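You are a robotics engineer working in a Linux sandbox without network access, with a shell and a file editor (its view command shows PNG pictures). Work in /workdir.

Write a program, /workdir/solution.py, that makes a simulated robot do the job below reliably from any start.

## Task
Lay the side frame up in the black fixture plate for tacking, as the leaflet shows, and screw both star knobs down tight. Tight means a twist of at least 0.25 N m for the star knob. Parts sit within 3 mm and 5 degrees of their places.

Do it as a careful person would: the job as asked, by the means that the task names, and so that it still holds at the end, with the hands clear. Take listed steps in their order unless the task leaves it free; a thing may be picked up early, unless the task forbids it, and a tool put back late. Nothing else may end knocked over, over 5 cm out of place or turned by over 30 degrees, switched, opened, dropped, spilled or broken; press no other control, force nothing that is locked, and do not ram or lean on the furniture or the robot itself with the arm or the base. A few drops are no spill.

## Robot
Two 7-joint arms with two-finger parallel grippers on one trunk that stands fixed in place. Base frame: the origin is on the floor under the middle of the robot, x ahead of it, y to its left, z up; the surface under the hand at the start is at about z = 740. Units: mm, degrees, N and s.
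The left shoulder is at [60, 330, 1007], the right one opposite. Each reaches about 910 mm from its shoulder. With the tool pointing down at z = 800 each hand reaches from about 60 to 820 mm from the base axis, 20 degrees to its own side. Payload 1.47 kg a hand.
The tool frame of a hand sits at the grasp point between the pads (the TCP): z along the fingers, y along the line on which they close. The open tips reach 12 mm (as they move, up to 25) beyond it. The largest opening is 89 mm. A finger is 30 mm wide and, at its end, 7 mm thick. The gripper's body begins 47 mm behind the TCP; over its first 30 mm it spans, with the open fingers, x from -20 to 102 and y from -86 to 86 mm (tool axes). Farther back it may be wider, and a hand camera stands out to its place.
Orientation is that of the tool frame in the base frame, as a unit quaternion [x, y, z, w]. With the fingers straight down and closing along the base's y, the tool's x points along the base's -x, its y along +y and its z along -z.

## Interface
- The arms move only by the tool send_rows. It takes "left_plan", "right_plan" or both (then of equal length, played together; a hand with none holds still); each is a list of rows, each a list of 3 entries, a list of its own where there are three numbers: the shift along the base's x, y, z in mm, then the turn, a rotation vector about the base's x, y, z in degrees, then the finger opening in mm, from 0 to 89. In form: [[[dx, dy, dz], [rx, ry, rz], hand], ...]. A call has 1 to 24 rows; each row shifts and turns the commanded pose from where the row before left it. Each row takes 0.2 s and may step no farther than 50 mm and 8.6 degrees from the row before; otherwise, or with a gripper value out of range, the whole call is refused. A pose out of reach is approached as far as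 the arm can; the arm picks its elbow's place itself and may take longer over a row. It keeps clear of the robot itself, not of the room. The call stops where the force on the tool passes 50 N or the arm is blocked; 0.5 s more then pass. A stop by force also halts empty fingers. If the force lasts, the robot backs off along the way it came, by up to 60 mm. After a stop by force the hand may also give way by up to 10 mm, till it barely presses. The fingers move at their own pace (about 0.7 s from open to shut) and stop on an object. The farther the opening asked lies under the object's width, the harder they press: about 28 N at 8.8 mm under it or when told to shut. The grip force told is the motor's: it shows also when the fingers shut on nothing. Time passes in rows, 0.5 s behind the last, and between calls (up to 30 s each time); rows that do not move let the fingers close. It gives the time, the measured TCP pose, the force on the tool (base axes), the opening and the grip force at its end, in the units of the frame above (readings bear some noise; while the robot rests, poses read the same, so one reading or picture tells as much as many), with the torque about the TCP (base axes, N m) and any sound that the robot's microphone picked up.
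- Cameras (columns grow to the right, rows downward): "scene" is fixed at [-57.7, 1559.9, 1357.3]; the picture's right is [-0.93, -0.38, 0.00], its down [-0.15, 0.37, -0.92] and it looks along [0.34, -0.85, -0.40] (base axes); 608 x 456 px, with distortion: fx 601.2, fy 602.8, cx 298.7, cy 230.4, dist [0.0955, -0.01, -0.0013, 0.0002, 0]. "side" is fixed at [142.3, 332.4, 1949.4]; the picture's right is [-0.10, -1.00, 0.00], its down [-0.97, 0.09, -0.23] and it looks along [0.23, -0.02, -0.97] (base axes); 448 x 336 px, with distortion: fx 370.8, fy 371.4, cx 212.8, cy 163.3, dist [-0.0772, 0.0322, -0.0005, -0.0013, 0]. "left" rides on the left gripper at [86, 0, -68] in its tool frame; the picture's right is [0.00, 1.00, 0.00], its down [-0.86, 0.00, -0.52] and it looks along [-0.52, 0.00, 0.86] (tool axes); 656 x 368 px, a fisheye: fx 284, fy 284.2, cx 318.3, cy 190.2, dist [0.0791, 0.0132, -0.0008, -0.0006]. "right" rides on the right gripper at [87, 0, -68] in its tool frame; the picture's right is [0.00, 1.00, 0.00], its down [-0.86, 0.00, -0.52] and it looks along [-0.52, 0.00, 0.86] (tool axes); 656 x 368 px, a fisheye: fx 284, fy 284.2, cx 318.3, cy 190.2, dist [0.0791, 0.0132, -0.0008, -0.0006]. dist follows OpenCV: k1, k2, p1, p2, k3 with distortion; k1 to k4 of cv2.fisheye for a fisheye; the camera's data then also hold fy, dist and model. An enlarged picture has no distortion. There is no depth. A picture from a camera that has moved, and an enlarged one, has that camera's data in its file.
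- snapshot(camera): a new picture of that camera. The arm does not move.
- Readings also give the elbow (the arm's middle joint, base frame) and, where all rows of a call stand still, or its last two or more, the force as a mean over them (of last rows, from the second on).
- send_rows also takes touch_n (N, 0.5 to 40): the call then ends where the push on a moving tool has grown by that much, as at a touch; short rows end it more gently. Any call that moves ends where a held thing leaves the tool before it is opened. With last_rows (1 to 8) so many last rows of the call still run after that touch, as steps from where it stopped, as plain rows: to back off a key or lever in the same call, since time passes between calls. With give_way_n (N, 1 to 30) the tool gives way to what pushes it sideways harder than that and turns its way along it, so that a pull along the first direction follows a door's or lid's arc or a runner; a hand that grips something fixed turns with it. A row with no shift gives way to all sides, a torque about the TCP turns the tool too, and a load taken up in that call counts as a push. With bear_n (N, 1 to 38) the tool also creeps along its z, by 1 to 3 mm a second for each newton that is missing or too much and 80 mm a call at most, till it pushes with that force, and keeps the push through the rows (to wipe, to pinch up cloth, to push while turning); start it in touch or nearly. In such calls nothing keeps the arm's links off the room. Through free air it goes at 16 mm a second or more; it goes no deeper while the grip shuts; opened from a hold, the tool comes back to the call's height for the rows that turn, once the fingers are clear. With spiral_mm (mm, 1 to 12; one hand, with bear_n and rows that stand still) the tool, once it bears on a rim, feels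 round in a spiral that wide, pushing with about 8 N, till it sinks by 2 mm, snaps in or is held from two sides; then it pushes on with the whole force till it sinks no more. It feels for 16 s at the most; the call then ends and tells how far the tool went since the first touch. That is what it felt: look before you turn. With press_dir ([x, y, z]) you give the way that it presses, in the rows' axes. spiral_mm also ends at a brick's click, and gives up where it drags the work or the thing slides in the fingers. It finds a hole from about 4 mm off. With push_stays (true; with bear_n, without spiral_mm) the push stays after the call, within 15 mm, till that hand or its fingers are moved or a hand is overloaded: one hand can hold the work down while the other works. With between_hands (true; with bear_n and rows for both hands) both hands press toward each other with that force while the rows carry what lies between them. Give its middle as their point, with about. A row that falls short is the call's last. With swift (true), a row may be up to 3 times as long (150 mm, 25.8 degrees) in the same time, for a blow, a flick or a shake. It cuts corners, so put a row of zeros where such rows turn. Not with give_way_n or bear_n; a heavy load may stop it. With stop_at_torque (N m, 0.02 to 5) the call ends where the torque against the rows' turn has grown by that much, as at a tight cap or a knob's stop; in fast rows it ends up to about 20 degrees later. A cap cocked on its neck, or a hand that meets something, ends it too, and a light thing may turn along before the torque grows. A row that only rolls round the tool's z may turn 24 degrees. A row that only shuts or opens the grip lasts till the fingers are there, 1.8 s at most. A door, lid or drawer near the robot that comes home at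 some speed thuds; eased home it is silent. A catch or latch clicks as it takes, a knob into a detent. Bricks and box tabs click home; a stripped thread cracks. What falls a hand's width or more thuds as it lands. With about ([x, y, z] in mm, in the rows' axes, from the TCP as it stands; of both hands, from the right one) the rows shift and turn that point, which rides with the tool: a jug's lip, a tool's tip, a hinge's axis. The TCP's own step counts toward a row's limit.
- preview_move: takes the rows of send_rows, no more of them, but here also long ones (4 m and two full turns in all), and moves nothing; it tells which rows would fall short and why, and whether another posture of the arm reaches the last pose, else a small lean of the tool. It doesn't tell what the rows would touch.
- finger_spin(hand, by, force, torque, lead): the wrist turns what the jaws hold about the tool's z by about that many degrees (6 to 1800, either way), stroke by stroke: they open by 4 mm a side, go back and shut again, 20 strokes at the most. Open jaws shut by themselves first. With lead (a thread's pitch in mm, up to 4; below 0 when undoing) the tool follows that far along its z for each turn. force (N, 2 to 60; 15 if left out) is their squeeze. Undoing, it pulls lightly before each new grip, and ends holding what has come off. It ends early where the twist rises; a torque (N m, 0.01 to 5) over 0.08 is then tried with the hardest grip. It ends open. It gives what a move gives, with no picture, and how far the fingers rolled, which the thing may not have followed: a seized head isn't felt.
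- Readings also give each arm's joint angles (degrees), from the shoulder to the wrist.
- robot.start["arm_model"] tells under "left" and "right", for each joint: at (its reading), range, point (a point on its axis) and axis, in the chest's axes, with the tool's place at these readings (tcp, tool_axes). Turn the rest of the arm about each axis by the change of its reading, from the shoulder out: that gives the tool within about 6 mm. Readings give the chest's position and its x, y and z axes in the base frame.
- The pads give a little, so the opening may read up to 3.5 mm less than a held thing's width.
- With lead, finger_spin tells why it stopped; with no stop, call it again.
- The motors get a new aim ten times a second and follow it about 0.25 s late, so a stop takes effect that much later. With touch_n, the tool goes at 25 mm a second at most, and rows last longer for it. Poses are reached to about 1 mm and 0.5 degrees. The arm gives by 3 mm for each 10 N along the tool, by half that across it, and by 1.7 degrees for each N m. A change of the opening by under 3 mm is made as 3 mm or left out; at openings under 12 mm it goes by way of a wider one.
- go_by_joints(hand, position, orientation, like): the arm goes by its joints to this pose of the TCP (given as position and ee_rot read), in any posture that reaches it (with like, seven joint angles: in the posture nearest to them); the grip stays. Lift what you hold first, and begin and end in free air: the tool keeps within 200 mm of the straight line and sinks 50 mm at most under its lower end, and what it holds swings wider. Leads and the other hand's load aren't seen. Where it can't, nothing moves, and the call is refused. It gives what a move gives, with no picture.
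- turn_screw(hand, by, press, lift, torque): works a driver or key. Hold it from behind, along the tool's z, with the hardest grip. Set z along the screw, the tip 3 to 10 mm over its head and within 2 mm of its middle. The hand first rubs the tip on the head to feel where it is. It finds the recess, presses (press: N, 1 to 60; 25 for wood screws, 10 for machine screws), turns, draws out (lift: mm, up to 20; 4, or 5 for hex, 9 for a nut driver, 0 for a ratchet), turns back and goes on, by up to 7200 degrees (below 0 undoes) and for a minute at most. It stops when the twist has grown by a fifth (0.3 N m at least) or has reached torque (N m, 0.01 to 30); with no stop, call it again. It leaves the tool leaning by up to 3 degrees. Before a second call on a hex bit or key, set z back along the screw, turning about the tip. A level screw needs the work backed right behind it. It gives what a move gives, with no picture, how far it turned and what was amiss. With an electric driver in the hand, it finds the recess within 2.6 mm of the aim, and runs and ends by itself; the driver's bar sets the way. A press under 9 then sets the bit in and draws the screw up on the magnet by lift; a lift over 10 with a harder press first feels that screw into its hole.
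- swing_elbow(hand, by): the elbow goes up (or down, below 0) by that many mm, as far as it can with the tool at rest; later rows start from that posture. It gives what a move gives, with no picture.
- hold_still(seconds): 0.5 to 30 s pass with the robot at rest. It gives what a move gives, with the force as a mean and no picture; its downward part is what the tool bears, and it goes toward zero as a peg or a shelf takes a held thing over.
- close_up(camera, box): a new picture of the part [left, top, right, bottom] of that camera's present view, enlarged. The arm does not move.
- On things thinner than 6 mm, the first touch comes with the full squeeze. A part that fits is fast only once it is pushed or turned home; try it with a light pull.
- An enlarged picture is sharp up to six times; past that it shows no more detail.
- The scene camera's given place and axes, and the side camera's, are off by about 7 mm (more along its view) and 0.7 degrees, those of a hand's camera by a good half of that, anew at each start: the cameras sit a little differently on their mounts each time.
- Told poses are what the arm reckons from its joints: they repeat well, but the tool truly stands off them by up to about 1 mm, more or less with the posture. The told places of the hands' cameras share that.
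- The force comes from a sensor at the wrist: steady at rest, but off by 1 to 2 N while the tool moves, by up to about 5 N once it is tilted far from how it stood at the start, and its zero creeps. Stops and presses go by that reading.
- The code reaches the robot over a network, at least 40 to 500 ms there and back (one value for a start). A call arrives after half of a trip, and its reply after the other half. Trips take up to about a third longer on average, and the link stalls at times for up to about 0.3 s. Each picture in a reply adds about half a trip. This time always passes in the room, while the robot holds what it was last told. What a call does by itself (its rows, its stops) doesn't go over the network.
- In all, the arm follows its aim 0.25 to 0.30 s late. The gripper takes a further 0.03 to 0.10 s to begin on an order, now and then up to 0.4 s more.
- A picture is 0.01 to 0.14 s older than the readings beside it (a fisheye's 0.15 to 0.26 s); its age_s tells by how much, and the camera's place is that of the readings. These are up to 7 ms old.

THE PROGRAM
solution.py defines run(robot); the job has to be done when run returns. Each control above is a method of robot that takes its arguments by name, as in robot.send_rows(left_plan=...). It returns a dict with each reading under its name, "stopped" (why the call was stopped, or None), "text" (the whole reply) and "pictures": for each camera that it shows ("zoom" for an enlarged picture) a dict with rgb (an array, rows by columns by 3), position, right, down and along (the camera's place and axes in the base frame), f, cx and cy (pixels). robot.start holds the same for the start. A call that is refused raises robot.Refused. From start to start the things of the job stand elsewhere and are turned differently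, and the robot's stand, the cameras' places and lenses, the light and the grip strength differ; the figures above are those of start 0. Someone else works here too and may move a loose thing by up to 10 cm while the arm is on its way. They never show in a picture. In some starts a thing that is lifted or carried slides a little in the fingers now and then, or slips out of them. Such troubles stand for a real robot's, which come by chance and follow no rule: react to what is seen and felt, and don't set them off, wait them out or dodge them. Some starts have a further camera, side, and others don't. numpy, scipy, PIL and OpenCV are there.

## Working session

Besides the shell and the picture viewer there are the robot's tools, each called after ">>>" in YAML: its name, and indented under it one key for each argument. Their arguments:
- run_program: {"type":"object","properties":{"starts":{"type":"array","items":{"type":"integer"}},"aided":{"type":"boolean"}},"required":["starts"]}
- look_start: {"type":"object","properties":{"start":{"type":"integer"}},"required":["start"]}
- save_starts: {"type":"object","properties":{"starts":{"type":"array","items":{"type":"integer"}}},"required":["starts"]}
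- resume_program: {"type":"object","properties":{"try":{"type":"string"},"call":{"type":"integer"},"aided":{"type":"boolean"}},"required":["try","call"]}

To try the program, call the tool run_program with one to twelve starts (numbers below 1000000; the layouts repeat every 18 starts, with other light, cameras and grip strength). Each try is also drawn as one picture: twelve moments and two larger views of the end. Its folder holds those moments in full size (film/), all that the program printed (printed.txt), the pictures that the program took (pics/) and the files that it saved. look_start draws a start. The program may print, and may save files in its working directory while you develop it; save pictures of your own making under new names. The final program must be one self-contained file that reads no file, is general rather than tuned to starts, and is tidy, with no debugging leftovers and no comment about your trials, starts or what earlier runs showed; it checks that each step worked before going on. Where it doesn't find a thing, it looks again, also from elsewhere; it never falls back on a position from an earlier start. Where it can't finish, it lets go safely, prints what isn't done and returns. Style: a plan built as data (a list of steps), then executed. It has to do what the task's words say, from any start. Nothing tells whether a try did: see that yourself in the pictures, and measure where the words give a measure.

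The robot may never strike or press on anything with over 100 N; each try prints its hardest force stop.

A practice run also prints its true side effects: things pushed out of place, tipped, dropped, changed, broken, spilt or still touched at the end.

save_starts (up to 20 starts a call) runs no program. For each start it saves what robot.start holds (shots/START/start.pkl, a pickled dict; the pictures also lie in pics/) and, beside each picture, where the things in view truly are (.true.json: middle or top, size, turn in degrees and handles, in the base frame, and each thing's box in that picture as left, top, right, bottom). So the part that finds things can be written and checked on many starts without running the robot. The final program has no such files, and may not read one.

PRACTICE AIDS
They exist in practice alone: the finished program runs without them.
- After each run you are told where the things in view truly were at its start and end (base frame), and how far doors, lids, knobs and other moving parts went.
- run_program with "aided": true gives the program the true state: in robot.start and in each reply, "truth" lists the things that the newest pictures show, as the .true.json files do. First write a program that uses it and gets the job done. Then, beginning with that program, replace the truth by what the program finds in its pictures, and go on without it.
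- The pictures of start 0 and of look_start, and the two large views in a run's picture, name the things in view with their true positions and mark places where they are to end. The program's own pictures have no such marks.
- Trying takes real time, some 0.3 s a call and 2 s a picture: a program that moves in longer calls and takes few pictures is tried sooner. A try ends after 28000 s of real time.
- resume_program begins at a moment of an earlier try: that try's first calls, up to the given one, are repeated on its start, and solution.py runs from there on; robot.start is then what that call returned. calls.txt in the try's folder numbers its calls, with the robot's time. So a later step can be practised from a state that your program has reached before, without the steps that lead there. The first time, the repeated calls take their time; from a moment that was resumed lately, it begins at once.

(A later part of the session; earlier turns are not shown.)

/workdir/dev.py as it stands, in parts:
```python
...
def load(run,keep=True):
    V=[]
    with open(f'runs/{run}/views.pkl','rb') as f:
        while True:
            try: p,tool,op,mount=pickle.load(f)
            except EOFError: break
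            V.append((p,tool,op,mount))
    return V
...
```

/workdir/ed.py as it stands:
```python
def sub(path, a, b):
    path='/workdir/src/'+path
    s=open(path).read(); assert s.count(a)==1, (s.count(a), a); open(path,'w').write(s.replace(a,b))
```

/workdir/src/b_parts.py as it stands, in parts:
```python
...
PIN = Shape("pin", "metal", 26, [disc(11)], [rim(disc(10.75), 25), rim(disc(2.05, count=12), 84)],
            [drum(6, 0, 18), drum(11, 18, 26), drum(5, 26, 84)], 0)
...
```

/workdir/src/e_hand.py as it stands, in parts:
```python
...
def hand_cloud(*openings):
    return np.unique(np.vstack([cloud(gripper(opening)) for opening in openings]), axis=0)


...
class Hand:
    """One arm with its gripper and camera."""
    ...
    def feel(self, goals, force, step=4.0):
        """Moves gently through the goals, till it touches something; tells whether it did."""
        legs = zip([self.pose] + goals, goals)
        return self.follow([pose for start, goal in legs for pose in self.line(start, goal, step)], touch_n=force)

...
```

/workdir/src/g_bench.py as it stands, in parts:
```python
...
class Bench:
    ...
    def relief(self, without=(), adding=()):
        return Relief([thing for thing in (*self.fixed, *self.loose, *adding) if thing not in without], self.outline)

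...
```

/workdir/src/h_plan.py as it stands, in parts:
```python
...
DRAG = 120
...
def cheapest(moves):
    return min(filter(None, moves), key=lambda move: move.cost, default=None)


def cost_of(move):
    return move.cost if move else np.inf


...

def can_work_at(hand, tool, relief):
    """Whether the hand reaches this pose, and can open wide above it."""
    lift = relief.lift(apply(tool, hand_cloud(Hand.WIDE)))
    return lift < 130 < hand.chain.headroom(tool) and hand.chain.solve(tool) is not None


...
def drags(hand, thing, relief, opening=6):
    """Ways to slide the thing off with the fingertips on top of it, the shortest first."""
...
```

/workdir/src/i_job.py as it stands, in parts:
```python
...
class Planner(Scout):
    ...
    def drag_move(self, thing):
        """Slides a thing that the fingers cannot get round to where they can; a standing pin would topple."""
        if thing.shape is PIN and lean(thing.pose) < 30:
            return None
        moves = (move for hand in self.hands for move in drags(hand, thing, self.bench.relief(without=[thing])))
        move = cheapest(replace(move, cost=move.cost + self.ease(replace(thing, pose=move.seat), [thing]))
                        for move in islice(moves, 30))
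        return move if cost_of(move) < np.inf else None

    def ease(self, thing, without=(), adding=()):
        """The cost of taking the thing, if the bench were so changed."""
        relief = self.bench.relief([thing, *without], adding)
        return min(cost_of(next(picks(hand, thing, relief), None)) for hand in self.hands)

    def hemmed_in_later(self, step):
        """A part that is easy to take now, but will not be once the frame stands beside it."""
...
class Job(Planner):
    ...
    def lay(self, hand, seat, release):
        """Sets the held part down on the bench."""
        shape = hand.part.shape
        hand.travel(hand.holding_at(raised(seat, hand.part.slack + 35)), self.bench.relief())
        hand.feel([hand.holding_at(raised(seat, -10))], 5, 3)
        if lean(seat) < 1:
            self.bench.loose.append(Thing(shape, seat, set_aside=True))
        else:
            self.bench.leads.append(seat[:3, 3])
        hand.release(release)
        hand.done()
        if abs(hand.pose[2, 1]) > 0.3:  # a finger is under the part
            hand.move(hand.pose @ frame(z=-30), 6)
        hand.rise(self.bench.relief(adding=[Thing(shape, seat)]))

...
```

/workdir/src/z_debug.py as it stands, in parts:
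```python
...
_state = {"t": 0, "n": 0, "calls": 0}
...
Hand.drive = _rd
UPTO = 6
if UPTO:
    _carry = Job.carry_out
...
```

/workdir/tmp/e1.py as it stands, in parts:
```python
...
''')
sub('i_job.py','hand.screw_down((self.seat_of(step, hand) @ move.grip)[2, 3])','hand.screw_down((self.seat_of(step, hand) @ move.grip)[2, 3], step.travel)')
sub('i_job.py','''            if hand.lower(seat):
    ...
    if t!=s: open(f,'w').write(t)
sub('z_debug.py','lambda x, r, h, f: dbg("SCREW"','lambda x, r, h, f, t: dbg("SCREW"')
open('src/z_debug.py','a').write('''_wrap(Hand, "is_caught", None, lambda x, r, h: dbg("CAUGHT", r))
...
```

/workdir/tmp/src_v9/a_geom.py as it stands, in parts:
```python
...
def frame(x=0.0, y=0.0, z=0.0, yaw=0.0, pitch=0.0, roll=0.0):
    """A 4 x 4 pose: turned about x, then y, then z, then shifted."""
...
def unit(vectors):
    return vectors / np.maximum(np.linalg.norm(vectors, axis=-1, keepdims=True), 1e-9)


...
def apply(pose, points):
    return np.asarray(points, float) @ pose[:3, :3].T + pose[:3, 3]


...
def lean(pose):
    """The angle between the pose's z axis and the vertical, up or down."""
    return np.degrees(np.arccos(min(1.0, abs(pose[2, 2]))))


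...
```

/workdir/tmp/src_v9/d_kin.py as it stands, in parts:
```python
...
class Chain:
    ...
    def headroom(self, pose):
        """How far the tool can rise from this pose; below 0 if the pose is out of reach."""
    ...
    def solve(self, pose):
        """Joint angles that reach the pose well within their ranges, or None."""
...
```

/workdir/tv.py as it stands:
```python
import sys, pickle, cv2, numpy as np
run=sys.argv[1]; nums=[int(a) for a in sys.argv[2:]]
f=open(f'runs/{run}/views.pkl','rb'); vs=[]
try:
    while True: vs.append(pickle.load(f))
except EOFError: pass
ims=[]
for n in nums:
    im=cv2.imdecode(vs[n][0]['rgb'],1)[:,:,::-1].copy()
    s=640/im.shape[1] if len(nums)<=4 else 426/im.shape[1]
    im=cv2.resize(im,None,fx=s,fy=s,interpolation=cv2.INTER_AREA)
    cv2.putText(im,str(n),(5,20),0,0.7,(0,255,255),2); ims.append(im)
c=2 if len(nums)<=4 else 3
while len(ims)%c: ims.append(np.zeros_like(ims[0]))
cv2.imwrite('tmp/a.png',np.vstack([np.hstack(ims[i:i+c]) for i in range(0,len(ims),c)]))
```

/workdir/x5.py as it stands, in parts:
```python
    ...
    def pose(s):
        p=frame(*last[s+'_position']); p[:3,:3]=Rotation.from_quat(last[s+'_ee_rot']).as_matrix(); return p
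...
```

>>> run_program:
  starts: [135,136,137,138,139,140]

```text
start 135: the program ran to its end; ended at 579 s after 279 calls; force stops 0; side effects: none; picture: runs/043_start135/film.png
truly, at the start (base frame, mm): locating pin middle [685.0, -74.0, 782.0], turned -112.0 degrees; corner gusset middle [324.0, 416.0, 751.0], turned 110.0 degrees; locating pin middle [655.0, -262.0, 782.0], turned 173.0 degrees; corner gusset middle [452.0, 417.0, 751.0], turned 25.0 degrees; locating pin middle [665.0, 48.0, 782.0], turned -159.0 degrees; corner gusset middle [595.0, 411.0, 751.0], turned 105.0 degrees; locating pin middle [660.0, -153.0, 782.0], turned -48.0 degrees; corner gusset middle [321.0, 198.0, 751.0], turned -33.0 degrees; short cross tube middle [358.0, -52.0, 760.0], turned 103.0 degrees; short cross tube middle [339.0, -179.0, 760.0], turned -23.0 degrees; short cross tube middle [346.0, -320.0, 760.0], turned -149.0 degrees; drilled rail middle [420.0, 534.0, 760.0], turned -5.0 degrees; clamp bar middle [444.0, -140.0, 747.0], turned -82.0 degrees; thrust collar middle [261.0, 312.0, 746.0], turned -172.0 degrees; drilled rail middle [607.0, 665.0, 760.0], turned 178.0 degrees; clamp bar middle [520.0, -208.0, 747.0], turned -84.0 degrees
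truly, at the end (base frame, mm): locating pin middle [585.0, 10.0, 789.0], turned -111.0 degrees; corner gusset middle [324.0, 416.0, 751.0], turned 110.0 degrees; locating pin middle [425.0, 10.0, 789.0], turned -158.0 degrees; corner gusset middle [452.0, 417.0, 751.0], turned 25.0 degrees; locating pin middle [584.0, 291.0, 789.0], turned -135.0 degrees; corner gusset middle [593.0, 407.0, 751.0], turned 104.0 degrees; locating pin middle [424.0, 290.0, 789.0], turned 14.0 degrees; corner gusset middle [321.0, 198.0, 751.0], turned -33.0 degrees; short cross tube middle [358.0, -52.0, 760.0], turned 103.0 degrees; short cross tube middle [339.0, -179.0, 760.0], turned -23.0 degrees; short cross tube middle [346.0, -320.0, 760.0], turned -149.0 degrees; drilled rail middle [425.0, 150.0, 793.0], turned -90.0 degrees; clamp bar middle [444.0, -140.0, 747.0], turned -82.0 degrees; thrust collar middle [261.0, 312.0, 746.0], turned -172.0 degrees; drilled rail middle [585.0, 151.0, 793.0], turned 90.0 degrees; clamp bar middle [520.0, -208.0, 747.0], turned -84.0 degrees
rail (80, 0): the rail is no longer where it was
rail (80, 0): the rail was dropped for a test
rail (-80, 0): the rail was dropped for a test

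start 136: the program ran to its end; ended at 805 s after 320 calls; force stops 0; side effects: none; picture: runs/043_start136/film.png
truly, at the start (base frame, mm): locating pin middle [421.0, -11.0, 782.0], turned 36.0 degrees; corner gusset middle [264.0, 480.0, 751.0], turned -91.0 degrees; locating pin middle [212.0, -148.0, 782.0], turned 69.0 degrees; corner gusset middle [419.0, 434.0, 751.0], turned 7.0 degrees; locating pin middle [589.0, -4.0, 782.0], turned 25.0 degrees; corner gusset middle [550.0, 460.0, 751.0], turned 126.0 degrees; locating pin middle [654.0, -102.0, 782.0], turned 53.0 degrees; corner gusset middle [289.0, 234.0, 751.0], turned 10.0 degrees; short cross tube middle [269.0, -35.0, 760.0], turned -176.0 degrees; short cross tube middle [312.0, -113.0, 760.0], turned -6.0 degrees; short cross tube middle [366.0, -213.0, 760.0], turned -8.0 degrees; drilled rail middle [430.0, 592.0, 760.0], turned -10.0 degrees; clamp bar middle [377.0, -291.0, 747.0], turned -168.0 degrees; thrust collar middle [281.0, 148.0, 746.0], turned -109.0 degrees; drilled rail middle [377.0, 726.0, 760.0], turned -14.0 degrees; clamp bar middle [479.0, -140.0, 747.0], turned -90.0 degrees
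truly, at the end (base frame, mm): locating pin middle [535.0, 341.0, 789.0], turned 77.0 degrees; corner gusset middle [264.0, 480.0, 751.0], turned -91.0 degrees; locating pin middle [374.0, 341.0, 789.0], turned 135.0 degrees; corner gusset middle [431.0, 460.0, 751.0], turned -16.0 degrees; locating pin middle [535.0, 61.0, 789.0], turned 18.0 degrees; corner gusset middle [550.0, 460.0, 751.0], turned 126.0 degrees; locating pin middle [375.0, 61.0, 789.0], turned 51.0 degrees; corner gusset middle [289.0, 234.0, 751.0], turned 10.0 degrees; short cross tube middle [269.0, -35.0, 760.0], turned -176.0 degrees; short cross tube middle [312.0, -113.0, 760.0], turned -6.0 degrees; short cross tube middle [366.0, -213.0, 760.0], turned -8.0 degrees; drilled rail middle [535.0, 201.0, 793.0], turned 90.0 degrees; clamp bar middle [377.0, -291.0, 747.0], turned -168.0 degrees; thrust collar middle [281.0, 148.0, 746.0], turned -109.0 degrees; drilled rail middle [375.0, 201.0, 793.0], turned 90.0 degrees; clamp bar middle [479.0, -140.0, 747.0], turned -90.0 degrees
rail (80, 0): the rail was dropped for a test
rail (-80, 0): the rail was dropped for a test
rail (-80, 0): the rail is no longer where it was

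start 137: the program ran to its end; ended at 611 s after 266 calls; force stops 0; side effects: none; picture: runs/043_start137/film.png
truly, at the start (base frame, mm): locating pin middle [350.0, -265.0, 782.0], turned 64.0 degrees; corner gusset middle [294.0, 447.0, 751.0], turned 178.0 degrees; locating pin middle [603.0, -29.0, 782.0], turned 31.0 degrees; corner gusset middle [428.0, 438.0, 751.0], turned -117.0 degrees; locating pin middle [623.0, -102.0, 782.0], turned -84.0 degrees; corner gusset middle [676.0, 329.0, 751.0], turned -94.0 degrees; locating pin middle [584.0, 40.0, 782.0], turned 17.0 degrees; corner gusset middle [258.0, 114.0, 751.0], turned -5.0 degrees; short cross tube middle [304.0, -111.0, 760.0], turned 4.0 degrees; short cross tube middle [315.0, -177.0, 760.0], turned -6.0 degrees; short cross tube middle [349.0, -378.0, 760.0], turned 115.0 degrees; drilled rail middle [395.0, 536.0, 760.0], turned 3.0 degrees; clamp bar middle [636.0, -333.0, 747.0], turned 169.0 degrees; thrust collar middle [256.0, 272.0, 746.0], turned -1.0 degrees; drilled rail middle [383.0, 655.0, 760.0], turned -169.0 degrees; clamp bar middle [440.0, -240.0, 747.0], turned -86.0 degrees
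truly, at the end (base frame, mm): locating pin middle [535.0, 11.0, 789.0], turned 101.0 degrees; corner gusset middle [294.0, 447.0, 751.0], turned 178.0 degrees; locating pin middle [535.0, 291.0, 789.0], turned 61.0 degrees; corner gusset middle [426.0, 435.0, 751.0], turned -117.0 degrees; locating pin middle [375.0, 11.0, 789.0], turned -103.0 degrees; corner gusset middle [777.0, 388.0, 751.0], turned -144.0 degrees; locating pin middle [375.0, 291.0, 789.0], turned 39.0 degrees; corner gusset middle [258.0, 114.0, 751.0], turned -5.0 degrees; short cross tube middle [304.0, -111.0, 760.0], turned 4.0 degrees; short cross tube middle [315.0, -177.0, 760.0], turned -6.0 degrees; short cross tube middle [349.0, -378.0, 760.0], turned 115.0 degrees; drilled rail middle [535.0, 151.0, 793.0], turned 90.0 degrees; clamp bar middle [636.0, -333.0, 747.0], turned 169.0 degrees; thrust collar middle [256.0, 272.0, 746.0], turned -1.0 degrees; drilled rail middle [376.0, 151.0, 793.0], turned 90.0 degrees; clamp bar middle [440.0, -240.0, 747.0], turned -86.0 degrees
rail (80, 0): the rail was dropped for a test
rail (-80, 0): the rail was dropped for a test

start 138: the program ran to its end; ended at 1432 s after 483 calls; force stops 0; side effects: none; picture: runs/043_start138/film.png
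truly, at the start (base frame, mm): locating pin middle [703.0, 257.0, 782.0], turned -69.0 degrees; corner gusset middle [360.0, 464.0, 751.0], turned 162.0 degrees; locating pin middle [704.0, 53.0, 782.0], turned -3.0 degrees; corner gusset middle [481.0, 454.0, 751.0], turned 120.0 degrees; locating pin middle [761.0, -242.0, 782.0], turned 15.0 degrees; corner gusset middle [607.0, 446.0, 751.0], turned -64.0 degrees; locating pin middle [826.0, -21.0, 782.0], turned -82.0 degrees; corner gusset middle [381.0, 194.0, 751.0], turned 142.0 degrees; short cross tube middle [412.0, -47.0, 760.0], turned -2.0 degrees; short cross tube middle [388.0, -124.0, 760.0], turned -15.0 degrees; short cross tube middle [402.0, -280.0, 760.0], turned 66.0 degrees; drilled rail middle [470.0, 555.0, 760.0], turned 0.0 degrees; clamp bar middle [515.0, -117.0, 747.0], turned -83.0 degrees; thrust collar middle [428.0, 64.0, 746.0], turned 13.0 degrees; drilled rail middle [517.0, 668.0, 760.0], turned 7.0 degrees; clamp bar middle [572.0, -346.0, 747.0], turned -32.0 degrees
truly, at the end (base frame, mm): locating pin middle [635.0, 340.0, 789.0], turned -54.0 degrees; corner gusset middle [357.0, 455.0, 751.0], turned 166.0 degrees; locating pin middle [635.0, 60.0, 789.0], turned -4.0 degrees; corner gusset middle [481.0, 455.0, 751.0], turned 120.0 degrees; locating pin middle [475.0, 60.0, 789.0], turned 45.0 degrees; corner gusset middle [607.0, 446.0, 751.0], turned -64.0 degrees; locating pin middle [475.0, 340.0, 789.0], turned -40.0 degrees; corner gusset middle [381.0, 194.0, 751.0], turned 142.0 degrees; short cross tube middle [412.0, -47.0, 760.0], turned -2.0 degrees; short cross tube middle [388.0, -124.0, 760.0], turned -15.0 degrees; short cross tube middle [402.0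, -280.0, 760.0], turned 66.0 degrees; drilled rail middle [571.0, 637.0, 767.0], turned 30.0 degrees; clamp bar middle [515.0, -117.0, 747.0], turned -83.0 degrees; thrust collar middle [428.0, 64.0, 746.0], turned 13.0 degrees; drilled rail middle [635.0, 200.0, 793.0], turned -90.0 degrees; clamp bar middle [572.0, -346.0, 747.0], turned -32.0 degrees
rail (80, 0): the rail was dropped for a test
rail (80, 0): the fingers met something on their way to the rail
rail (80, 0): something near the rail has been moved
rail (-80, 0): the rail was dropped for a test
rail (-80, 0): no rail can be taken
rail (-80, 0): no rail can be taken
rail (-80, 0): no rail can be taken
rail (-80, 0): no rail can be taken
rail (-80, 0): no rail can be taken
rail (-80, 0): no rail can be taken
rail (-80, 0): no rail can be taken
rail (-80, 0): no rail can be taken
rail (-80, 0): no rail can be taken
rail (-80, 0): no rail can be taken
rail (-80, 0): no rail can be taken
rail (-80, 0): no rail can be taken
Stopped: too many tries at the rail (-80, 0). Not done: rail (-80, 0), cross tube (0, 140), cross tube (0, 0), cross tube (0, -140), gusset (80, 140), gusset (80, -140), gusset (-80, 140), gusset (-80, -140), clamp bar (0, 62), clamp bar (0, -62), collar (0, 62), collar (0, -62), star knob (0, 62), star knob (0, -62)

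start 139: the program ran to its end; ended at 778 s after 362 calls; force stops 1, the hardest at 50 N; side effects: none; picture: runs/043_start139/film.png
truly, at the start (base frame, mm): locating pin middle [523.0, 80.0, 782.0], turned -74.0 degrees; corner gusset middle [333.0, 574.0, 751.0], turned -10.0 degrees; locating pin middle [694.0, -58.0, 782.0], turned 56.0 degrees; corner gusset middle [498.0, 526.0, 751.0], turned 7.0 degrees; locating pin middle [522.0, -67.0, 782.0], turned 57.0 degrees; corner gusset middle [740.0, 497.0, 751.0], turned -72.0 degrees; locating pin middle [793.0, -76.0, 782.0], turned -111.0 degrees; corner gusset middle [365.0, 221.0, 751.0], turned -47.0 degrees; short cross tube middle [404.0, 38.0, 760.0], turned 11.0 degrees; short cross tube middle [392.0, -44.0, 760.0], turned -3.0 degrees; short cross tube middle [393.0, -123.0, 760.0], turned 8.0 degrees; drilled rail middle [529.0, 670.0, 760.0], turned -2.0 degrees; clamp bar middle [455.0, -209.0, 747.0], turned -4.0 degrees; thrust collar middle [365.0, 426.0, 746.0], turned -86.0 degrees; drilled rail middle [471.0, 760.0, 760.0], turned -7.0 degrees; clamp bar middle [581.0, -30.0, 747.0], turned -90.0 degrees
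truly, at the end (base frame, mm): locating pin middle [635.0, 440.0, 789.0], turned -27.0 degrees; corner gusset middle [333.0, 574.0, 751.0], turned -10.0 degrees; locating pin middle [475.0, 440.0, 789.0], turned 101.0 degrees; corner gusset middle [500.0, 524.0, 751.0], turned 10.0 degrees; locating pin middle [635.0, 160.0, 789.0], turned 85.0 degrees; corner gusset middle [740.0, 497.0, 751.0], turned -72.0 degrees; locating pin middle [475.0, 160.0, 789.0], turned -80.0 degrees; corner gusset middle [365.0, 221.0, 751.0], turned -47.0 degrees; short cross tube middle [404.0, 38.0, 760.0], turned 11.0 degrees; short cross tube middle [392.0, -44.0, 760.0], turned -3.0 degrees; short cross tube middle [393.0, -123.0, 760.0], turned 8.0 degrees; drilled rail middle [635.0, 299.0, 793.0], turned -90.0 degrees; clamp bar middle [455.0, -209.0, 747.0], turned -4.0 degrees; thrust collar middle [365.0, 426.0, 746.0], turned -86.0 degrees; drilled rail middle [475.0, 300.0, 793.0], turned -90.0 degrees; clamp bar middle [581.0, -30.0, 747.0], turned -90.0 degrees
rail (80, 0): the rail was dropped for a test
rail (80, 0): the left hand did not get through: stopped in row 2 (left hand): the force on the tool passed its limit at 50 N (the readings are from after the stop); the commanded pose is now the measured one
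rail (-80, 0): the rail was dropped for a test

start 140: the program ran to its end; ended at 654 s after 297 calls; force stops 0; side effects: none; picture: runs/043_start140/film.png
truly, at the start (base frame, mm): locating pin middle [683.0, 130.0, 782.0], turned -82.0 degrees; corner gusset middle [384.0, 347.0, 751.0], turned -93.0 degrees; locating pin middle [533.0, -349.0, 782.0], turned -30.0 degrees; corner gusset middle [509.0, 351.0, 751.0], turned 124.0 degrees; locating pin middle [684.0, -215.0, 782.0], turned -120.0 degrees; corner gusset middle [644.0, 359.0, 751.0], turned 106.0 degrees; locating pin middle [786.0, -266.0, 782.0], turned -53.0 degrees; corner gusset middle [356.0, 93.0, 751.0], turned -24.0 degrees; short cross tube middle [392.0, -136.0, 760.0], turned 9.0 degrees; short cross tube middle [395.0, -439.0, 760.0], turned -6.0 degrees; short cross tube middle [436.0, -331.0, 760.0], turned -69.0 degrees; drilled rail middle [491.0, 466.0, 760.0], turned -3.0 degrees; clamp bar middle [514.0, -217.0, 747.0], turned -86.0 degrees; thrust collar middle [369.0, 270.0, 746.0], turned 68.0 degrees; drilled rail middle [681.0, 574.0, 760.0], turned 13.0 degrees; clamp bar middle [579.0, -225.0, 747.0], turned -87.0 degrees
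truly, at the end (base frame, mm): locating pin middle [635.0, 241.0, 789.0], turned -67.0 degrees; corner gusset middle [384.0, 347.0, 751.0], turned -93.0 degrees; locating pin middle [635.0, -39.0, 789.0], turned -1.0 degrees; corner gusset middle [509.0, 351.0, 751.0], turned 124.0 degrees; locating pin middle [475.0, 241.0, 789.0], turned -70.0 degrees; corner gusset middle [644.0, 360.0, 751.0], turned 106.0 degrees; locating pin middle [475.0, -39.0, 789.0], turned -22.0 degrees; corner gusset middle [356.0, 93.0, 751.0], turned -24.0 degrees; short cross tube middle [392.0, -136.0, 760.0], turned 9.0 degrees; short cross tube middle [395.0, -439.0, 760.0], turned -6.0 degrees; short cross tube middle [436.0, -331.0, 760.0], turned -69.0 degrees; drilled rail middle [475.0, 101.0, 793.0], turned -90.0 degrees; clamp bar middle [514.0, -217.0, 747.0], turned -86.0 degrees; thrust collar middle [369.0, 270.0, 746.0], turned 68.0 degrees; drilled rail middle [635.0, 101.0, 793.0], turned -90.0 degrees; clamp bar middle [579.0, -225.0, 747.0], turned -87.0 degrees
rail (80, 0): the rail was dropped for a test
rail (-80, 0): the rail was dropped for a test
```

```bash
cd /workdir; cp tmp/solution_final2.py solution.py; for s in 138 139; do echo == $s; awk '/STEP rail \(80/{f=1} f' runs/043_start$s/trace.txt | grep -E 'INJECTED|TIPPED|ANY|MOVE|TROUBLE|STRUCK|DRAG|LOWER|FIND rail' | cut -c1-190 | head -34; done
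```

```text
== 138
[330|143] MOVE rail left direct 0.6 pick [ 469.8  555.8  782.  -179.8    0. ] 51 put [635.  200.9 815.   90.    0. ] 51
[349|155] INJECTED rail [523.3 500.3 821.1 161.4   0.1]
[349|155] TROUBLE the rail was dropped for a test
[374|168] FIND rail [(479.0, 548.0, -3.0)] [1.0, 0.56, 0.2, 0.18, 0.18, 0.18]
[385|170] MOVE rail left direct 0.6 pick [ 516.3  668.5  782.  -173.3    0. ] 51 put [635.  200.9 815.   90.    0. ] 51
[394|175] TROUBLE the fingers met something on their way to the rail
[409|181] STRUCK rail [516.4 668.6 740.    6.8   0. ]
[409|181] TROUBLE something near the rail has been moved
[421|187] FIND rail [(594.0, 648.0, 6.0)] [1.0, 0.31, 0.18, 0.02]
[432|189] MOVE rail left direct 0.6 pick [ 594.6  648.8  782.  -173.7    0. ] 51 put [635.  200.9 815.   90.    0. ] 51
[467|205] LOWER rail True off [-0.05 -0.4   0.3   0.16 -0.32 -0.15]
[486|216] MOVE rail left direct 0.6 pick [479.1 548.6 782.  176.7   0. ] 51 put [475. 201. 815.  90.   0.] 51
[504|226] INJECTED rail [511.1 402.6 888.1 141.    0.2]
[504|226] TROUBLE the rail was dropped for a test
[526|237] STRUCK gusset [453.8 462.8 740.  -15.5   0. ]
[526|237] FIND rail [] [0.41, 0.35, 0.33, 0.27, 0.26, 0.21]
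[547|247] FIND rail [] [0.43, 0.34, 0.33, 0.28, 0.11, 0.06]
[547|247] ANY rail [47, 48, 49, 50] spot [519.1 426.6 785. ] sure 0.43 mid [481.67 446.9  778.99] z [-0.03  0.08  1.  ] truth None None None
[547|247] ANY rail [47, 48, 49, 50] spot [519.1 426.6 785. ] sure 0.5 mid [482.49 449.33 781.3 ] z [-0.05 -0.04  1.  ] truth None None None
[547|247] TIPPED rail [475.6 430.6 780.2 132.7  86.8] z [0.34 0.94 0.06] [47, 48, 49, 50]
[547|247] MOVE rail left ASIDE 51.0 pick [481.3 448.2 807.2 160.    3.7] 51 put [ 578.8  618.4  783.  -150.    51. ] 51
[623|267] FIND rail [] [0.3, 0.2, 0.2, 0.03]
[648|278] FIND rail [] [0.11, 0.1, 0.03, 0.02, 0.02, 0.02]
[648|278] ANY rail [54, 55, 56, 57] spot [579. 641. 775.] sure 0.46 mid [570.01 637.91 767.14] z [-0.34  0.58  0.74] truth None None None
[648|278] ANY rail [54, 55, 56, 57] spot [579. 641. 775.] sure 0.47 mid [571.35 637.92 767.93] z [ 0.35 -0.6   0.72] truth None None None
[648|278] TIPPED rail [ 578.7  625.5  754.1 -149.7   46.1] z [-0.37  0.62  0.69] [54, 55, 56, 57]
[648|278] TROUBLE no rail can be taken
[691|284] FIND rail [] [0.41, 0.23, 0.22, 0.03]
[717|297] FIND rail [] [0.24, 0.22, 0.1, 0.04, 0.03, 0.02]
[717|297] ANY rail [61, 62, 63, 64] spot [571.35 637.92 775.  ] sure 0.47 mid [570.95 638.32 766.98] z [-0.36  0.61  0.71] truth None None None
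[717|297] ANY rail [61, 62, 63, 64] spot [571.35 637.92 775.  ] sure 0.47 mid [569.54 637.55 766.41] z [ 0.36 -0.61  0.71] truth None None None
[717|297] TIPPED rail [ 562.4  649.7  752.2 -149.7   44.8] z [ 0.36 -0.61  0.71] [61, 62, 63, 64]
[717|297] TROUBLE no rail can be taken
[760|303] FIND rail [] [0.41, 0.25, 0.21, 0.19, 0.04]
== 139
[323|155] MOVE rail left direct 0.7 pick [528.7 670.1 782.  178.2   0. ] 51 put [634.5 299.6 815.   90.    0. ] 51
[342|166] INJECTED rail [635.7 316.8 894.6  93.7   0.1]
[342|166] TROUBLE the rail was dropped for a test
[360|176] FIND rail [] [0.03, 0.02, 0.0, -0.01]
[383|187] FIND rail [] [0.43, 0.39, 0.28, 0.26, 0.06, 0.02]
[383|187] ANY rail [33, 34, 35, 36] spot [647.7 324.8 810. ] sure 0.49 mid [638.75 373.63 790.94] z [-0.01 -0.07  1.  ] truth None None None
[383|187] ANY rail [33, 34, 35, 36] spot [647.7 324.8 810. ] sure 0.48 mid [638.04 374.71 790.44] z [-0.02 -0.06  1.  ] truth None None None
[383|187] TIPPED rail [620.4 365.8 790.2  -9.9  87.9] z [0.92 0.39 0.04] [33, 34, 35, 36]
[383|187] MOVE rail left ASIDE 56.6 pick [638.5 371.9 816.9 113.    3.8] 51 put [ 602.   642.6  783.  -165.    51. ] 51
[457|212] TIPPED rail [585.3 707.5 760.   14.6  90. ] z [ 0.25 -0.97  0.  ] [37, 38, 39]
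[457|212] FIND rail [(585.0, 708.0, 15.0)] [1.0]
[471|214] MOVE rail left ASIDE 15.4 pick [471.2 759.4 782.  173.1   0. ] 51 put [475. 850. 782. 180.   0.] 51
[496|229] MOVE rail left ASIDE 68.7 pick [ 587.   687.3  779.7 -165.4   10. ] 51 put [ 608.5  756.9  807.5 -155.     0. ] 51
[538|251] TIPPED rail [599.5 774.7 760.   25.   90. ] z [ 0.42 -0.91  0.  ] [42, 43, 44]
[538|251] FIND rail [(600.0, 775.0, 25.0)] [1.0, 0.01, 0.0]
[538|251] MOVE rail left ASIDE 52.5 pick [ 608.   756.5  786.  -155.     0. ] 51 put [ 598.   657.4  783.  -165.    51. ] 51
[566|262] TROUBLE the left hand did not get through: stopped in row 2 (left hand): the force on the tool passed its limit at 50 N (the readings are from after the stop); the commanded pose i
[586|274] TIPPED rail [602.5 626.7 760.   15.7  90. ] z [ 0.27 -0.96  0.  ] [45, 46, 47]
[586|274] FIND rail [(602.0, 627.0, 16.0)] [0.81, 0.45]
[586|274] MOVE rail left ASIDE 49.3 pick [ 607.9  607.5  786.  -164.3    0. ] 51 put [ 546.2  706.6  783.  -150.    51. ] 51
[637|296] FIND rail [(549.0, 705.0, 30.0)] [1.0, 0.43, 0.27, 0.14]
[647|298] MOVE rail left direct 0.6 pick [ 549.2  705.8  782.  -150.2    0. ] 51 put [634.5 299.6 815.   90.    0. ] 51
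[677|311] LOWER rail True off [ 0.05 -0.33  0.2   0.32  0.   -0.11]
[695|322] MOVE rail left direct 0.7 pick [474.6 850.5 782.  179.6   0. ] 51 put [474.5 299.7 815.   90.    0. ] 51
[714|334] INJECTED rail [548.8 646.6 819.9 149.9   0.1]
[714|334] TROUBLE the rail was dropped for a test
[733|343] FIND rail [(539.0, 676.0, -25.0)] [1.0, 0.53, 0.27, 0.27, 0.01]
[741|345] MOVE rail left direct 0.8 pick [538.1 675.9 782.  154.9   0. ] 51 put [474.5 299.7 815.   90.    0. ] 51
[769|358] LOWER rail True off [-0.29 -0.74  0.   -0.24  0.08  0.05]
```

```bash
cd /workdir; python3 tv.py 043_start138 54 55 56 57; cp tmp/a.png tmp/b.png; awk '/^\[547\|247\] MOVE/{f=1} f' runs/043_start138/trace.txt | head -16 | cut -c1-220; echo; awk '/^\[383\|187\] MOVE/{f=1} f' runs/043_start139/trace.txt | head -17 | cut -c1-220; echo;  awk '/^\[538\|251\] MOVE/{f=1} f' runs/043_start139/trace.txt | head -17 | cut -c1-260
```

```text
[547|247] MOVE rail left ASIDE 51.0 pick [481.3 448.2 807.2 160.    3.7] 51 put [ 578.8  618.4  783.  -150.    51. ] 51
[583|248]     . l [480.9 446.8 862.1 159.9   3.8] J [ -2   1 -13 136  -2  40 -33] F [-0.3, -0.2, -0.1] M [0.03, -0.04, 0.01] gap 88.8 
[584|249]     . l [480.8 447.1 862.  160.    3.6] J [ -2   1 -13 136  -2  40 -33] F [-0.2, -0.2, 0.0] M [0.02, -0.03, 0.01] gap 88.8 
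[585|250]     . l [480.8 447.1 862.  159.9   3.6] J [ -2   1 -13 136  -2  40 -33] F [-0.3, -0.2, 0.0] M [0.03, -0.04, 0.01] gap 50.9 
[589|251]     . l [481.1 447.9 807.2 159.9   3.6] J [ -3   8 -12 138   0  31 -35] F [-0.4, -0.6, 0.2] M [0.08, -0.06, 0.01] gap 50.9 
[590|252]     . l [481.8 448.5 807.5 159.9   3.8] J [ -3   8 -12 138   0  31 -35] F [-0.3, -1.4, 0.7] M [0.14, -0.08, -0.02] gap 41.5 
[592|253]     . l [481.7 448.3 870.2 159.9   3.6] J [ -2   0 -12 135  -3  42 -33] F [-0.1, -0.5, -3.9] M [0.06, 0.0, 0.01] gap 41.3 
[596|254]     . l [ 578.7  618.   818.1 -150.    50.7] J [ 10  51 -32  85 -26  67  30] F [0.0, -0.2, -4.2] M [0.0, -0.02, -0.01] gap 40.8 
[600|255]     . l [ 579.6  619.   783.4 -149.4   51.1] J [ 10  55 -31  84 -26  64  32] F [0.4, -0.1, -2.9] M [-0.01, 0.02, 0.07] gap 40.8 stopped in row 14 (left hand): the force on the tool changed by as much as was ask
[601|256]     . l [ 578.7  618.4  783.6 -150.    51. ] J [  9  55 -31  84 -26  65  32] F [0.2, -0.1, -0.3] M [0.05, 0.02, 0.02] gap 50.4 
[603|257]     . l [ 590.1  598.3  801.7 -150.    51. ] J [ 11  54 -31  82 -25  69  31] F [-0.4, 0.2, -0.9] M [0.07, 0.01, 0.0] gap 50.4 
[605|258]     . l [ 590.2  597.9  847.7 -150.    51. ] J [ 12  49 -32  82 -26  72  29] F [0.2, 0.1, -0.4] M [0.03, 0.03, 0.03] gap 50.4 
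[610|259]     . l [ 564.8  633.5 1009.7  -40.    20.1] J [  5  38 -47  68   7  89 104] F [0.2, -0.2, -0.2] M [0.04, 0.01, 0.01] gap 50.4 
[612|260]     . l [ 564.7  633.3 1010.1  -40.    20.1] J [-25  31   2  68 -19  90 118] F [0.3, -0.2, -0.4] M [0.02, 0.06, 0.0] gap 50.4 
[613|261]     . l [ 564.5  633.4 1009.7  -40.    20.1] J [-25  31   2  68 -19  90 118] F [0.3, -0.2, -0.1] M [0.02, 0.05, 0.01] gap 50.4 
[614|262]     . l [ 564.5  633.4 1009.7  -40.    20.1] J [-25  31   2  68 -19  90 118] F [0.1, -0.2, 0.0] M [0.01, 0.02, 0.0] gap 88.3 

[383|187] MOVE rail left ASIDE 56.6 pick [638.5 371.9 816.9 113.    3.8] 51 put [ 602.   642.6  783.  -165.    51. ] 51
[414|188]     . l [633.8 374.1 880.5 120.    3.5] J [-20  26  20  99 -14  57 -54] F [-0.4, 0.0, -0.3] M [0.0, -0.07, 0.0] gap 88.9 
[415|189]     . l [637.6 371.6 872.3 113.5   3.8] J [-20  27  20  98 -16  56 -60] F [-0.3, 0.0, -0.2] M [0.01, -0.07, 0.0] gap 88.9 
[416|190]     . l [637.6 371.9 871.5 113.    4.1] J [-20  27  20  99 -16  55 -60] F [-0.4, 0.0, -0.1] M [0.0, -0.06, 0.0] gap 88.9 
[417|191]     . l [637.6 371.9 871.5 113.    4.1] J [-20  27  20  99 -16  55 -60] F [-0.4, 0.1, -0.2] M [0.0, -0.06, 0.0] gap 50.9 
[421|192]     . l [637.9 372.3 816.  113.    3.6] J [-19  32  19 101 -18  49 -59] F [-0.4, 0.0, 0.0] M [0.0, -0.07, -0.01] gap 50.9 
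[422|193]     . l [638.2 372.2 816.2 113.    3.8] J [-19  32  19 101 -18  50 -58] F [0.0, -0.2, 0.0] M [0.04, 0.0, 0.0] gap 50.9 
[423|194]     . l [638.1 371.4 817.6 113.    3.9] J [-19  32  19 101 -18  50 -58] F [-2.1, -1.4, 2.4] M [-0.01, -0.04, 0.12] gap 42.2 
[425|195]     . l [638.6 372.2 889.7 113.    3.9] J [-20  26  20  97 -15  59 -61] F [-0.3, 0.1, -3.9] M [-0.02, -0.05, -0.01] gap 40.3 
[430|196]     . l [ 603.   642.4  819.2 -165.5   51.2] J [-12  43  -4  90 -57  63  35] F [-0.1, 0.0, -3.6] M [-0.07, -0.04, -0.05] gap 40.3 
[431|197]     . l [ 601.5  641.6  817.3 -164.5   51.2] J [-12  43  -4  90 -57  63  35] F [-0.3, 0.0, -4.1] M [-0.04, -0.04, -0.06] gap 40.3 
[434|198]     . l [ 603.   641.6  784.7 -165.2   51. ] J [-11  47  -5  89 -58  61  37] F [0.0, 0.2, -2.7] M [-0.08, 0.12, -0.06] gap 40.3 stopped in row 14 (left hand): the force on the tool changed by as much as was ask
[436|199]     . l [ 603.   642.   785.  -165.2   51. ] J [-11  47  -5  89 -57  61  37] F [-0.2, 0.2, 0.0] M [0.05, -0.01, -0.06] gap 51.3 
[437|200]     . l [ 609.2  618.7  803.7 -165.2   51. ] J [ -9  45  -4  89 -56  64  37] F [-0.4, -0.1, -0.4] M [0.05, -0.01, -0.05] gap 51.3 
[439|201]     . l [ 609.1  618.8  847.2 -165.2   51. ] J [ -9  40  -4  90 -55  66  33] F [-0.5, 0.1, -0.4] M [0.04, -0.03, -0.06] gap 51.3 
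[444|202]     . l [ 589.6  659.2 1008.9  -39.1   20.2] J [-16  43 -17  51  -8  95 111] F [-0.5, 0.2, -0.3] M [-0.02, -0.06, -0.02] gap 51.3 
[445|203]     . l [ 589.7  659.2 1008.6  -39.2   20.2] J [-24  42   0  51 -18  96 116] F [-0.3, 0.0, -0.5] M [0.01, -0.03, -0.03] gap 51.3 

[538|251] MOVE rail left ASIDE 52.5 pick [ 608.   756.5  786.  -155.     0. ] 51 put [ 598.   657.4  783.  -165.    51. ] 51
[547|252]     . l [ 607.7  756.6  841.3 -155.     0.2] J [-32  56 -11  55   9  71 -17] F [-0.4, 0.2, -0.3] M [-0.01, -0.07, 0.0] gap 88.5 
[548|253]     . l [ 607.5  756.6  841.  -155.     0.2] J [-32  55 -11  55   9  70 -17] F [-0.4, 0.3, -0.1] M [-0.03, -0.07, -0.01] gap 88.5 
[549|254]     . l [ 607.5  756.6  841.  -155.     0.2] J [-32  55 -11  55   9  70 -17] F [-0.5, 0.4, -0.3] M [-0.04, -0.08, -0.01] gap 50.5 
[553|255]     . l [ 608.5  755.8  784.8 -155.     0.3] J [-32  59 -10  58  10  64 -17] F [-0.5, -0.1, -0.2] M [0.03, -0.07, 0.01] gap 50.5 
[554|256]     . l [ 608.   756.6  785.2 -155.     0.3] J [-32  59 -10  58  10  64 -17] F [-0.3, 0.1, -0.2] M [0.0, -0.05, 0.01] gap 50.5 
[555|257]     . l [ 608.3  756.2  785.5 -155.     0.1] J [-32  59 -10  58  10  64 -17] F [0.4, 0.4, 0.5] M [-0.2, 0.13, 0.04] gap 39.9 
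[556|258]     . l [ 607.8  756.7  799.6 -155.     0.2] J [-32  58 -11  57  10  66 -17] F [-0.5, 0.2, -4.0] M [-0.02, -0.07, 0.0] gap 39.9 
[559|259]     . l [ 599.   656.9  818.2 -164.7   51.2] J [-51  70  12  42  32  96 -34] F [-0.4, 0.1, -4.1] M [0.07, -0.07, 0.07] gap 39.9 
[563|260]     . l [ 598.9  657.6  783.  -165.2   51.1] J [-51  75  12  38  31  96 -35] F [-0.5, 0.1, -2.9] M [0.09, -0.08, 0.13] gap 39.9 stopped in row 15 (left hand): the force on the tool changed by as much as was asked; the 
[564|261]     . l [ 598.8  657.2  782.5 -165.2   51. ] J [-51  75  12  39  31  95 -35] F [-0.7, 0.4, -0.6] M [0.02, -0.05, 0.09] gap 50.9 
[566|262]     . l [ 597.4  650.   780.  -164.9   51.8] J [-53  76  20  38  24  96 -33] F [-0.9, -0.9, 1.6] M [-0.01, -0.04, 0.09] gap 50.5 stopped in row 2 (left hand): the force on the tool passed its limit at 50 N (the readings
[566|262] TROUBLE the left hand did not get through: stopped in row 2 (left hand): the force on the tool passed its limit at 50 N (the readings are from after the stop); the commanded pose is now the measured one
[566|262] DRIVE the left hand did not get through: stopped in row 2 (left hand): the force on the tool passed its limit at 50 N (the readings are from after the stop); the commanded pose is now the measured one goal [ 592.9  679.8  801.4 -165.2   51. ] n 5 Non
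[567|263]     . l [ 597.5  650.1  808.6 -164.9   51.7] J [-54  73  20  40  24  97 -32] F [-0.7, 0.2, -0.1] M [0.04, -0.08, 0.1] gap 50.5 
[572|264]     . l [ 589.9  657.6 1011.   -39.4   20.1] J [ -8  45 -35  51   4  95 106] F [-0.4, 0.5, -0.2] M [-0.05, -0.05, -0.01] gap 50.5 
[574|265]     . l [ 589.8  657.9 1011.2  -39.2   20.4] J [-24  42  -1  50 -18  97 115] F [-0.4, 0.3, -0.3] M [-0.03, -0.05, -0.02] gap 50.5 
```

View /workdir/tmp/b.png

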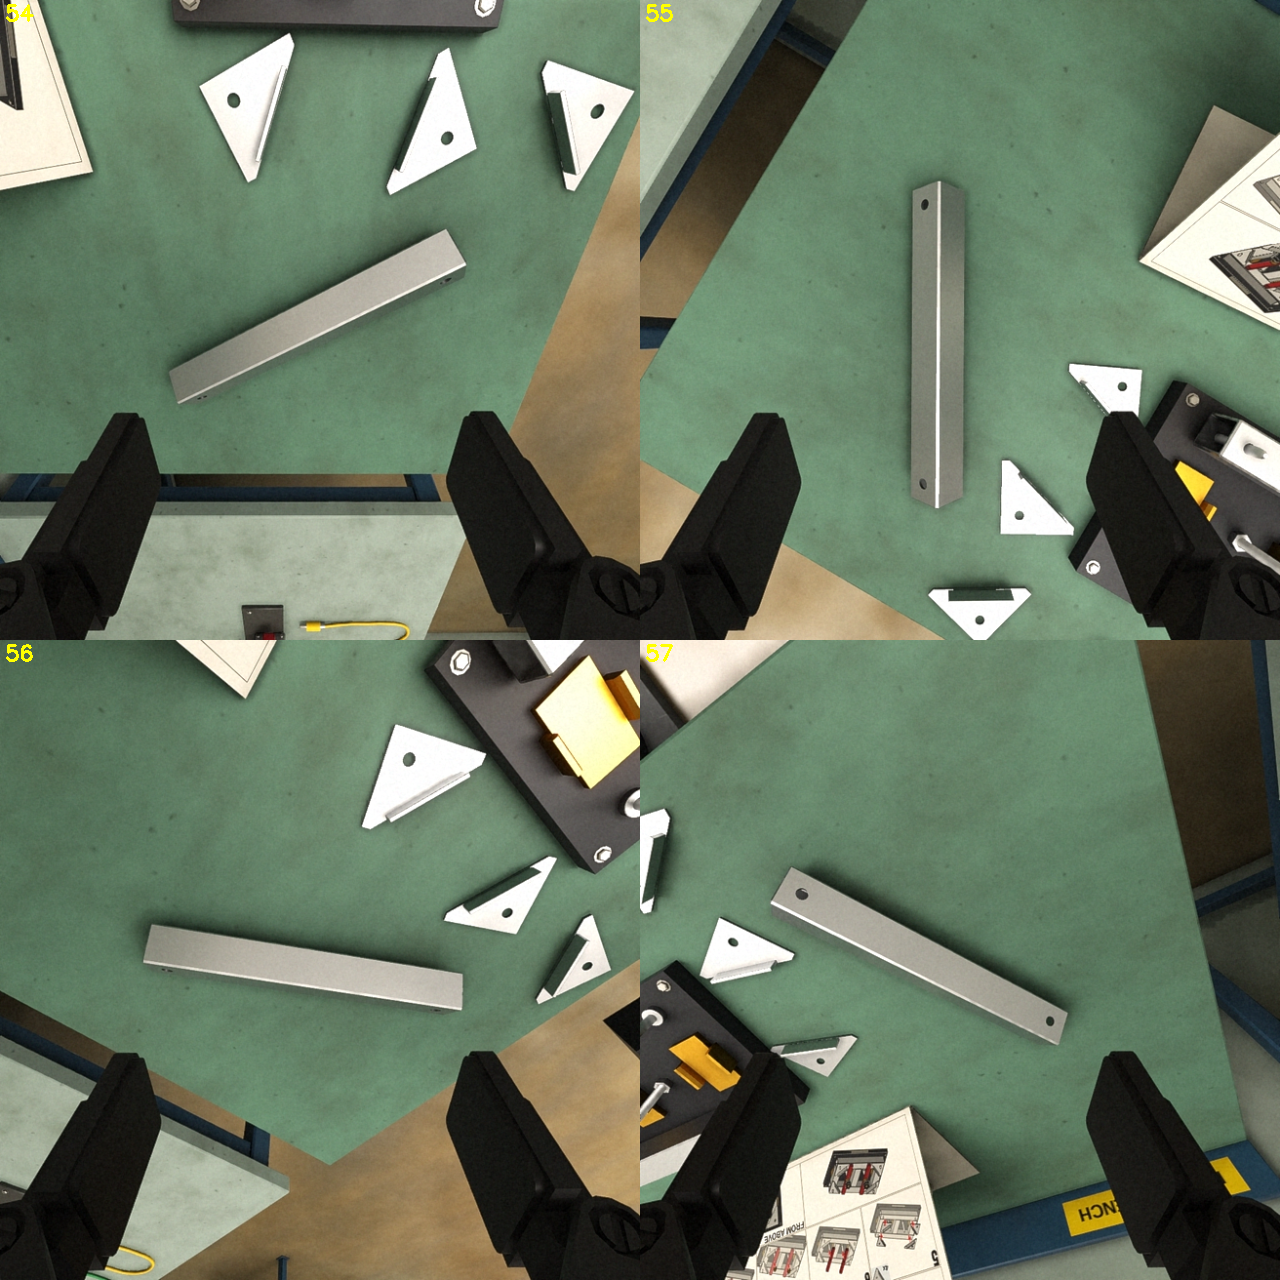

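```bash
cd /workdir; cat src/d_kin.py; python3 - <<'E'
exec(open('/workdir/dev.py').read())
b=pickle.load(open('runs/043_start139/bench.pkl','rb')); print([np.round(r) for r in b['start']['arm_model']['left']['range']])
E
```

```text
# ---------------------------------------------------------------- arms

class Chain:
    """An arm's kinematics, solved with the elbow straight up."""
    WRIST = np.array([0, 0, -247.0])
    NEAREST, FARTHEST = 212.0, 722.0

    def __init__(self, start, side):
        model = start["arm_model"][side]
        chest = frame(*start["chest position"])
        self.at = np.array(model["at"])
        self.points = apply(chest, model["point"])
        self.axes = np.array(model["axis"]) / np.linalg.norm(model["axis"], axis=1)[:, None]
        self.limits = np.array(model["range"]) + [[10, -10], [5, -5], [10, -10], [33, -9],
                                                  [60, -60], [105, -50], [17, -17]]
        self.tool = frame(*apply(chest, model["tcp"]))
        self.tool[:3, :3] = Rotation.from_matrix(np.transpose(model["tool_axes"])).as_matrix()
        self.shoulder = self.points[0]
        self.sense = 1 if side == "left" else -1

    def forward(self, joints):
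        """The tool's pose and the Jacobian (mm and radians)."""
        turns = Rotation.from_rotvec(self.axes * (joints - self.at)[:, None], degrees=True).as_matrix()
        rot, shift, axes, points = np.eye(3), np.zeros(3), [], []
        for turn, axis, point in zip(turns, self.axes, self.points):
            axes.append(rot @ axis)
            points.append(rot @ point + shift)
            rot = rot @ turn
            shift = points[-1] - rot @ point
        pose = frame(*(rot @ self.tool[:3, 3] + shift))
        pose[:3, :3] = rot @ self.tool[:3, :3]
        return pose, np.c_[np.cross(axes, pose[:3, 3] - points), axes].T

    def polar(self, point):
        """Bearing and level distance from the shoulder."""
        x, y = point[:2] - self.shoulder[:2]
        return np.degrees(np.arctan2(y, x)), np.hypot(x, y)

    def around(self, bearing, radius):
        return self.shoulder[:2] + radius * frame(yaw=bearing)[:2, 0]

    def roll_for(self, pose):
        """About the last joint's angle at this pose."""
        return wrap(self.sense * (heading(pose) - self.polar(apply(pose, self.WRIST))[0]) - 180)

    def headroom(self, pose):
        """How far the tool can rise from this pose; below 0 if the pose is out of reach."""
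        wrist = apply(pose, self.WRIST)
        radius = self.polar(wrist)[1]
        if not self.NEAREST <= radius <= self.FARTHEST:
            return -1
        height, span = wrist[2] - self.shoulder[2], np.sqrt(self.FARTHEST ** 2 - radius ** 2)
        return span - height if height > -span else -1

    def solve(self, pose):
        """Joint angles that reach the pose well within their ranges, or None."""
        if self.headroom(pose) < 0:
            return None
        joints = np.array([-self.sense * self.polar(apply(pose, self.WRIST))[0], 0, 0, 110, 0, 60, self.roll_for(pose)])
        free = [0, 1, 3, 4, 5, 6]
        scale = np.array([1, 1, 1, 300, 300, 300.0])
        for _ in range(25):
            now, jacobian = self.forward(joints)
            error = np.r_[pose[:3, 3] - now[:3, 3], np.radians(turn_of(pose @ inverse(now)))] * scale
            if np.linalg.norm(error) < 0.5:
                allowed = (joints >= self.limits[:, 0]) & (joints <= self.limits[:, 1])
                return joints if allowed.all() else None
            jacobian = jacobian[:, free] * scale[:, None]
            step = np.degrees(np.linalg.solve(jacobian.T @ jacobian + 50 * np.eye(6), jacobian.T @ error))
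            joints[free] += step * min(1, 25 / max(np.abs(step).max(), 1e-9))
        return None

    def arc(self, start, goal, roll, pull, step):
        """Poses that take the wrist round the shoulder, turning the way the last joint allows."""
        ends = np.array([self.polar(apply(pose, self.WRIST)) for pose in (start, goal)])
        swing, stretch = ends[1] - ends[0]
        expected = swing + self.sense * (self.roll_for(goal) - roll)
        yaw = expected + wrap(heading(goal) - heading(start) - expected)
        tip = turn_of(inverse(frame(yaw=yaw) @ start) @ goal)
        length = np.linalg.norm([np.radians(swing) * ends[:, 1].max(), abs(stretch) + np.pi * abs(pull),
                                 goal[2, 3] - start[2, 3], 4 * np.linalg.norm(tip), 5.9 * yaw])
        poses = []
        for t in np.linspace(0, 1, int(length / step) + 2):
            pose = frame(yaw=yaw * t) @ start @ nudge(np.r_[0, 0, 0, tip * t])
            wrist = self.around(*ends[0] + [swing * t, stretch * t - pull * np.sin(np.pi * t)])
            pose[:2, 3] += wrist - apply(pose, self.WRIST)[:2]
            pose[2, 3] = start[2, 3] + (goal[2, 3] - start[2, 3]) * t
            poses.append(pose)
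        return poses
[array([-175.,  175.]), array([-116.,  118.]), array([-175.,  175.]), array([ -3., 181.]), array([-175.,  175.]), array([-95., 178.]), array([-175.,  175.])]
```

```bash
cd /workdir; python3 - <<'E'
from ed import sub
sub('h_plan.py','''def can_work_at(hand, tool, relief):
    """Whether the hand reaches this pose, and can open wide above it."""
    lift = relief.lift(apply(tool, hand_cloud(Hand.WIDE)))
    return lift < 130 < hand.chain.headroom(tool) and hand.chain.solve(tool) is not None
''','''def way_out(tool):
    """The poses by which a finger comes out from under a leaning part, while the other one tips that over."""
    level = frame(*-16 * unit(tool[:2, 2])) @ tool
    return [level, level @ frame(z=-20)] if abs(tool[2, 1]) > 0.3 else []


def can_work_at(hand, tool, relief):
    """Whether the hand reaches this pose, can leave it, and can open wide above it."""
    lift = relief.lift(apply(tool, hand_cloud(Hand.WIDE)))
    return (lift < 130 < hand.chain.headroom(tool)
            and all(hand.chain.solve(pose) is not None for pose in [tool] + way_out(tool)))
''')
sub('i_job.py','''        if abs(hand.pose[2, 1]) > 0.3:  # a finger is under the part
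            hand.move(hand.pose @ frame(z=-30), 6)
''','''        hand.feel(way_out(hand.pose), 10)
''')
sub('i_job.py','''        """Slides a thing that the fingers cannot get round to where they can; a standing pin would topple."""
        if thing.shape is PIN and lean(thing.pose) < 30:
            return None
        moves = (move for hand in self.hands for move in drags(hand, thing, self.bench.relief(without=[thing])))
        move = cheapest(replace(move, cost=move.cost + self.ease(replace(thing, pose=move.seat), [thing]))
                        for move in islice(moves, 30))
        return move if cost_of(move) < np.inf else None
''','''        """Slides a thing that the fingers cannot get round to where they can; a standing pin would topple.

        A tipped thing is slid even if no place is better, since it may come to rest in another way.
        """
        def rated(move):
            ease = self.ease(replace(thing, pose=move.seat), [thing])
            return replace(move, cost=move.cost + (min(ease, DRAG) if thing.tipped else ease))

        if thing.shape is PIN and lean(thing.pose) < 30:
            return None
        moves = (move for hand in self.hands for move in drags(hand, thing, self.bench.relief(without=[thing])))
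        move = cheapest(map(rated, islice(moves, 30)))
        return move if cost_of(move) < np.inf else None
''')
sub('z_debug.py','''UPTO = 6
''','''UPTO = 1
FLIP = 2
_sh = shows_holes
def shows_holes(*a):
    _state["flips"] = _state.get("flips", 0) + 1
    return _state["flips"] > FLIP and _sh(*a)
''')
E
./build.sh
```

```text
2115 /workdir/solution.py
```

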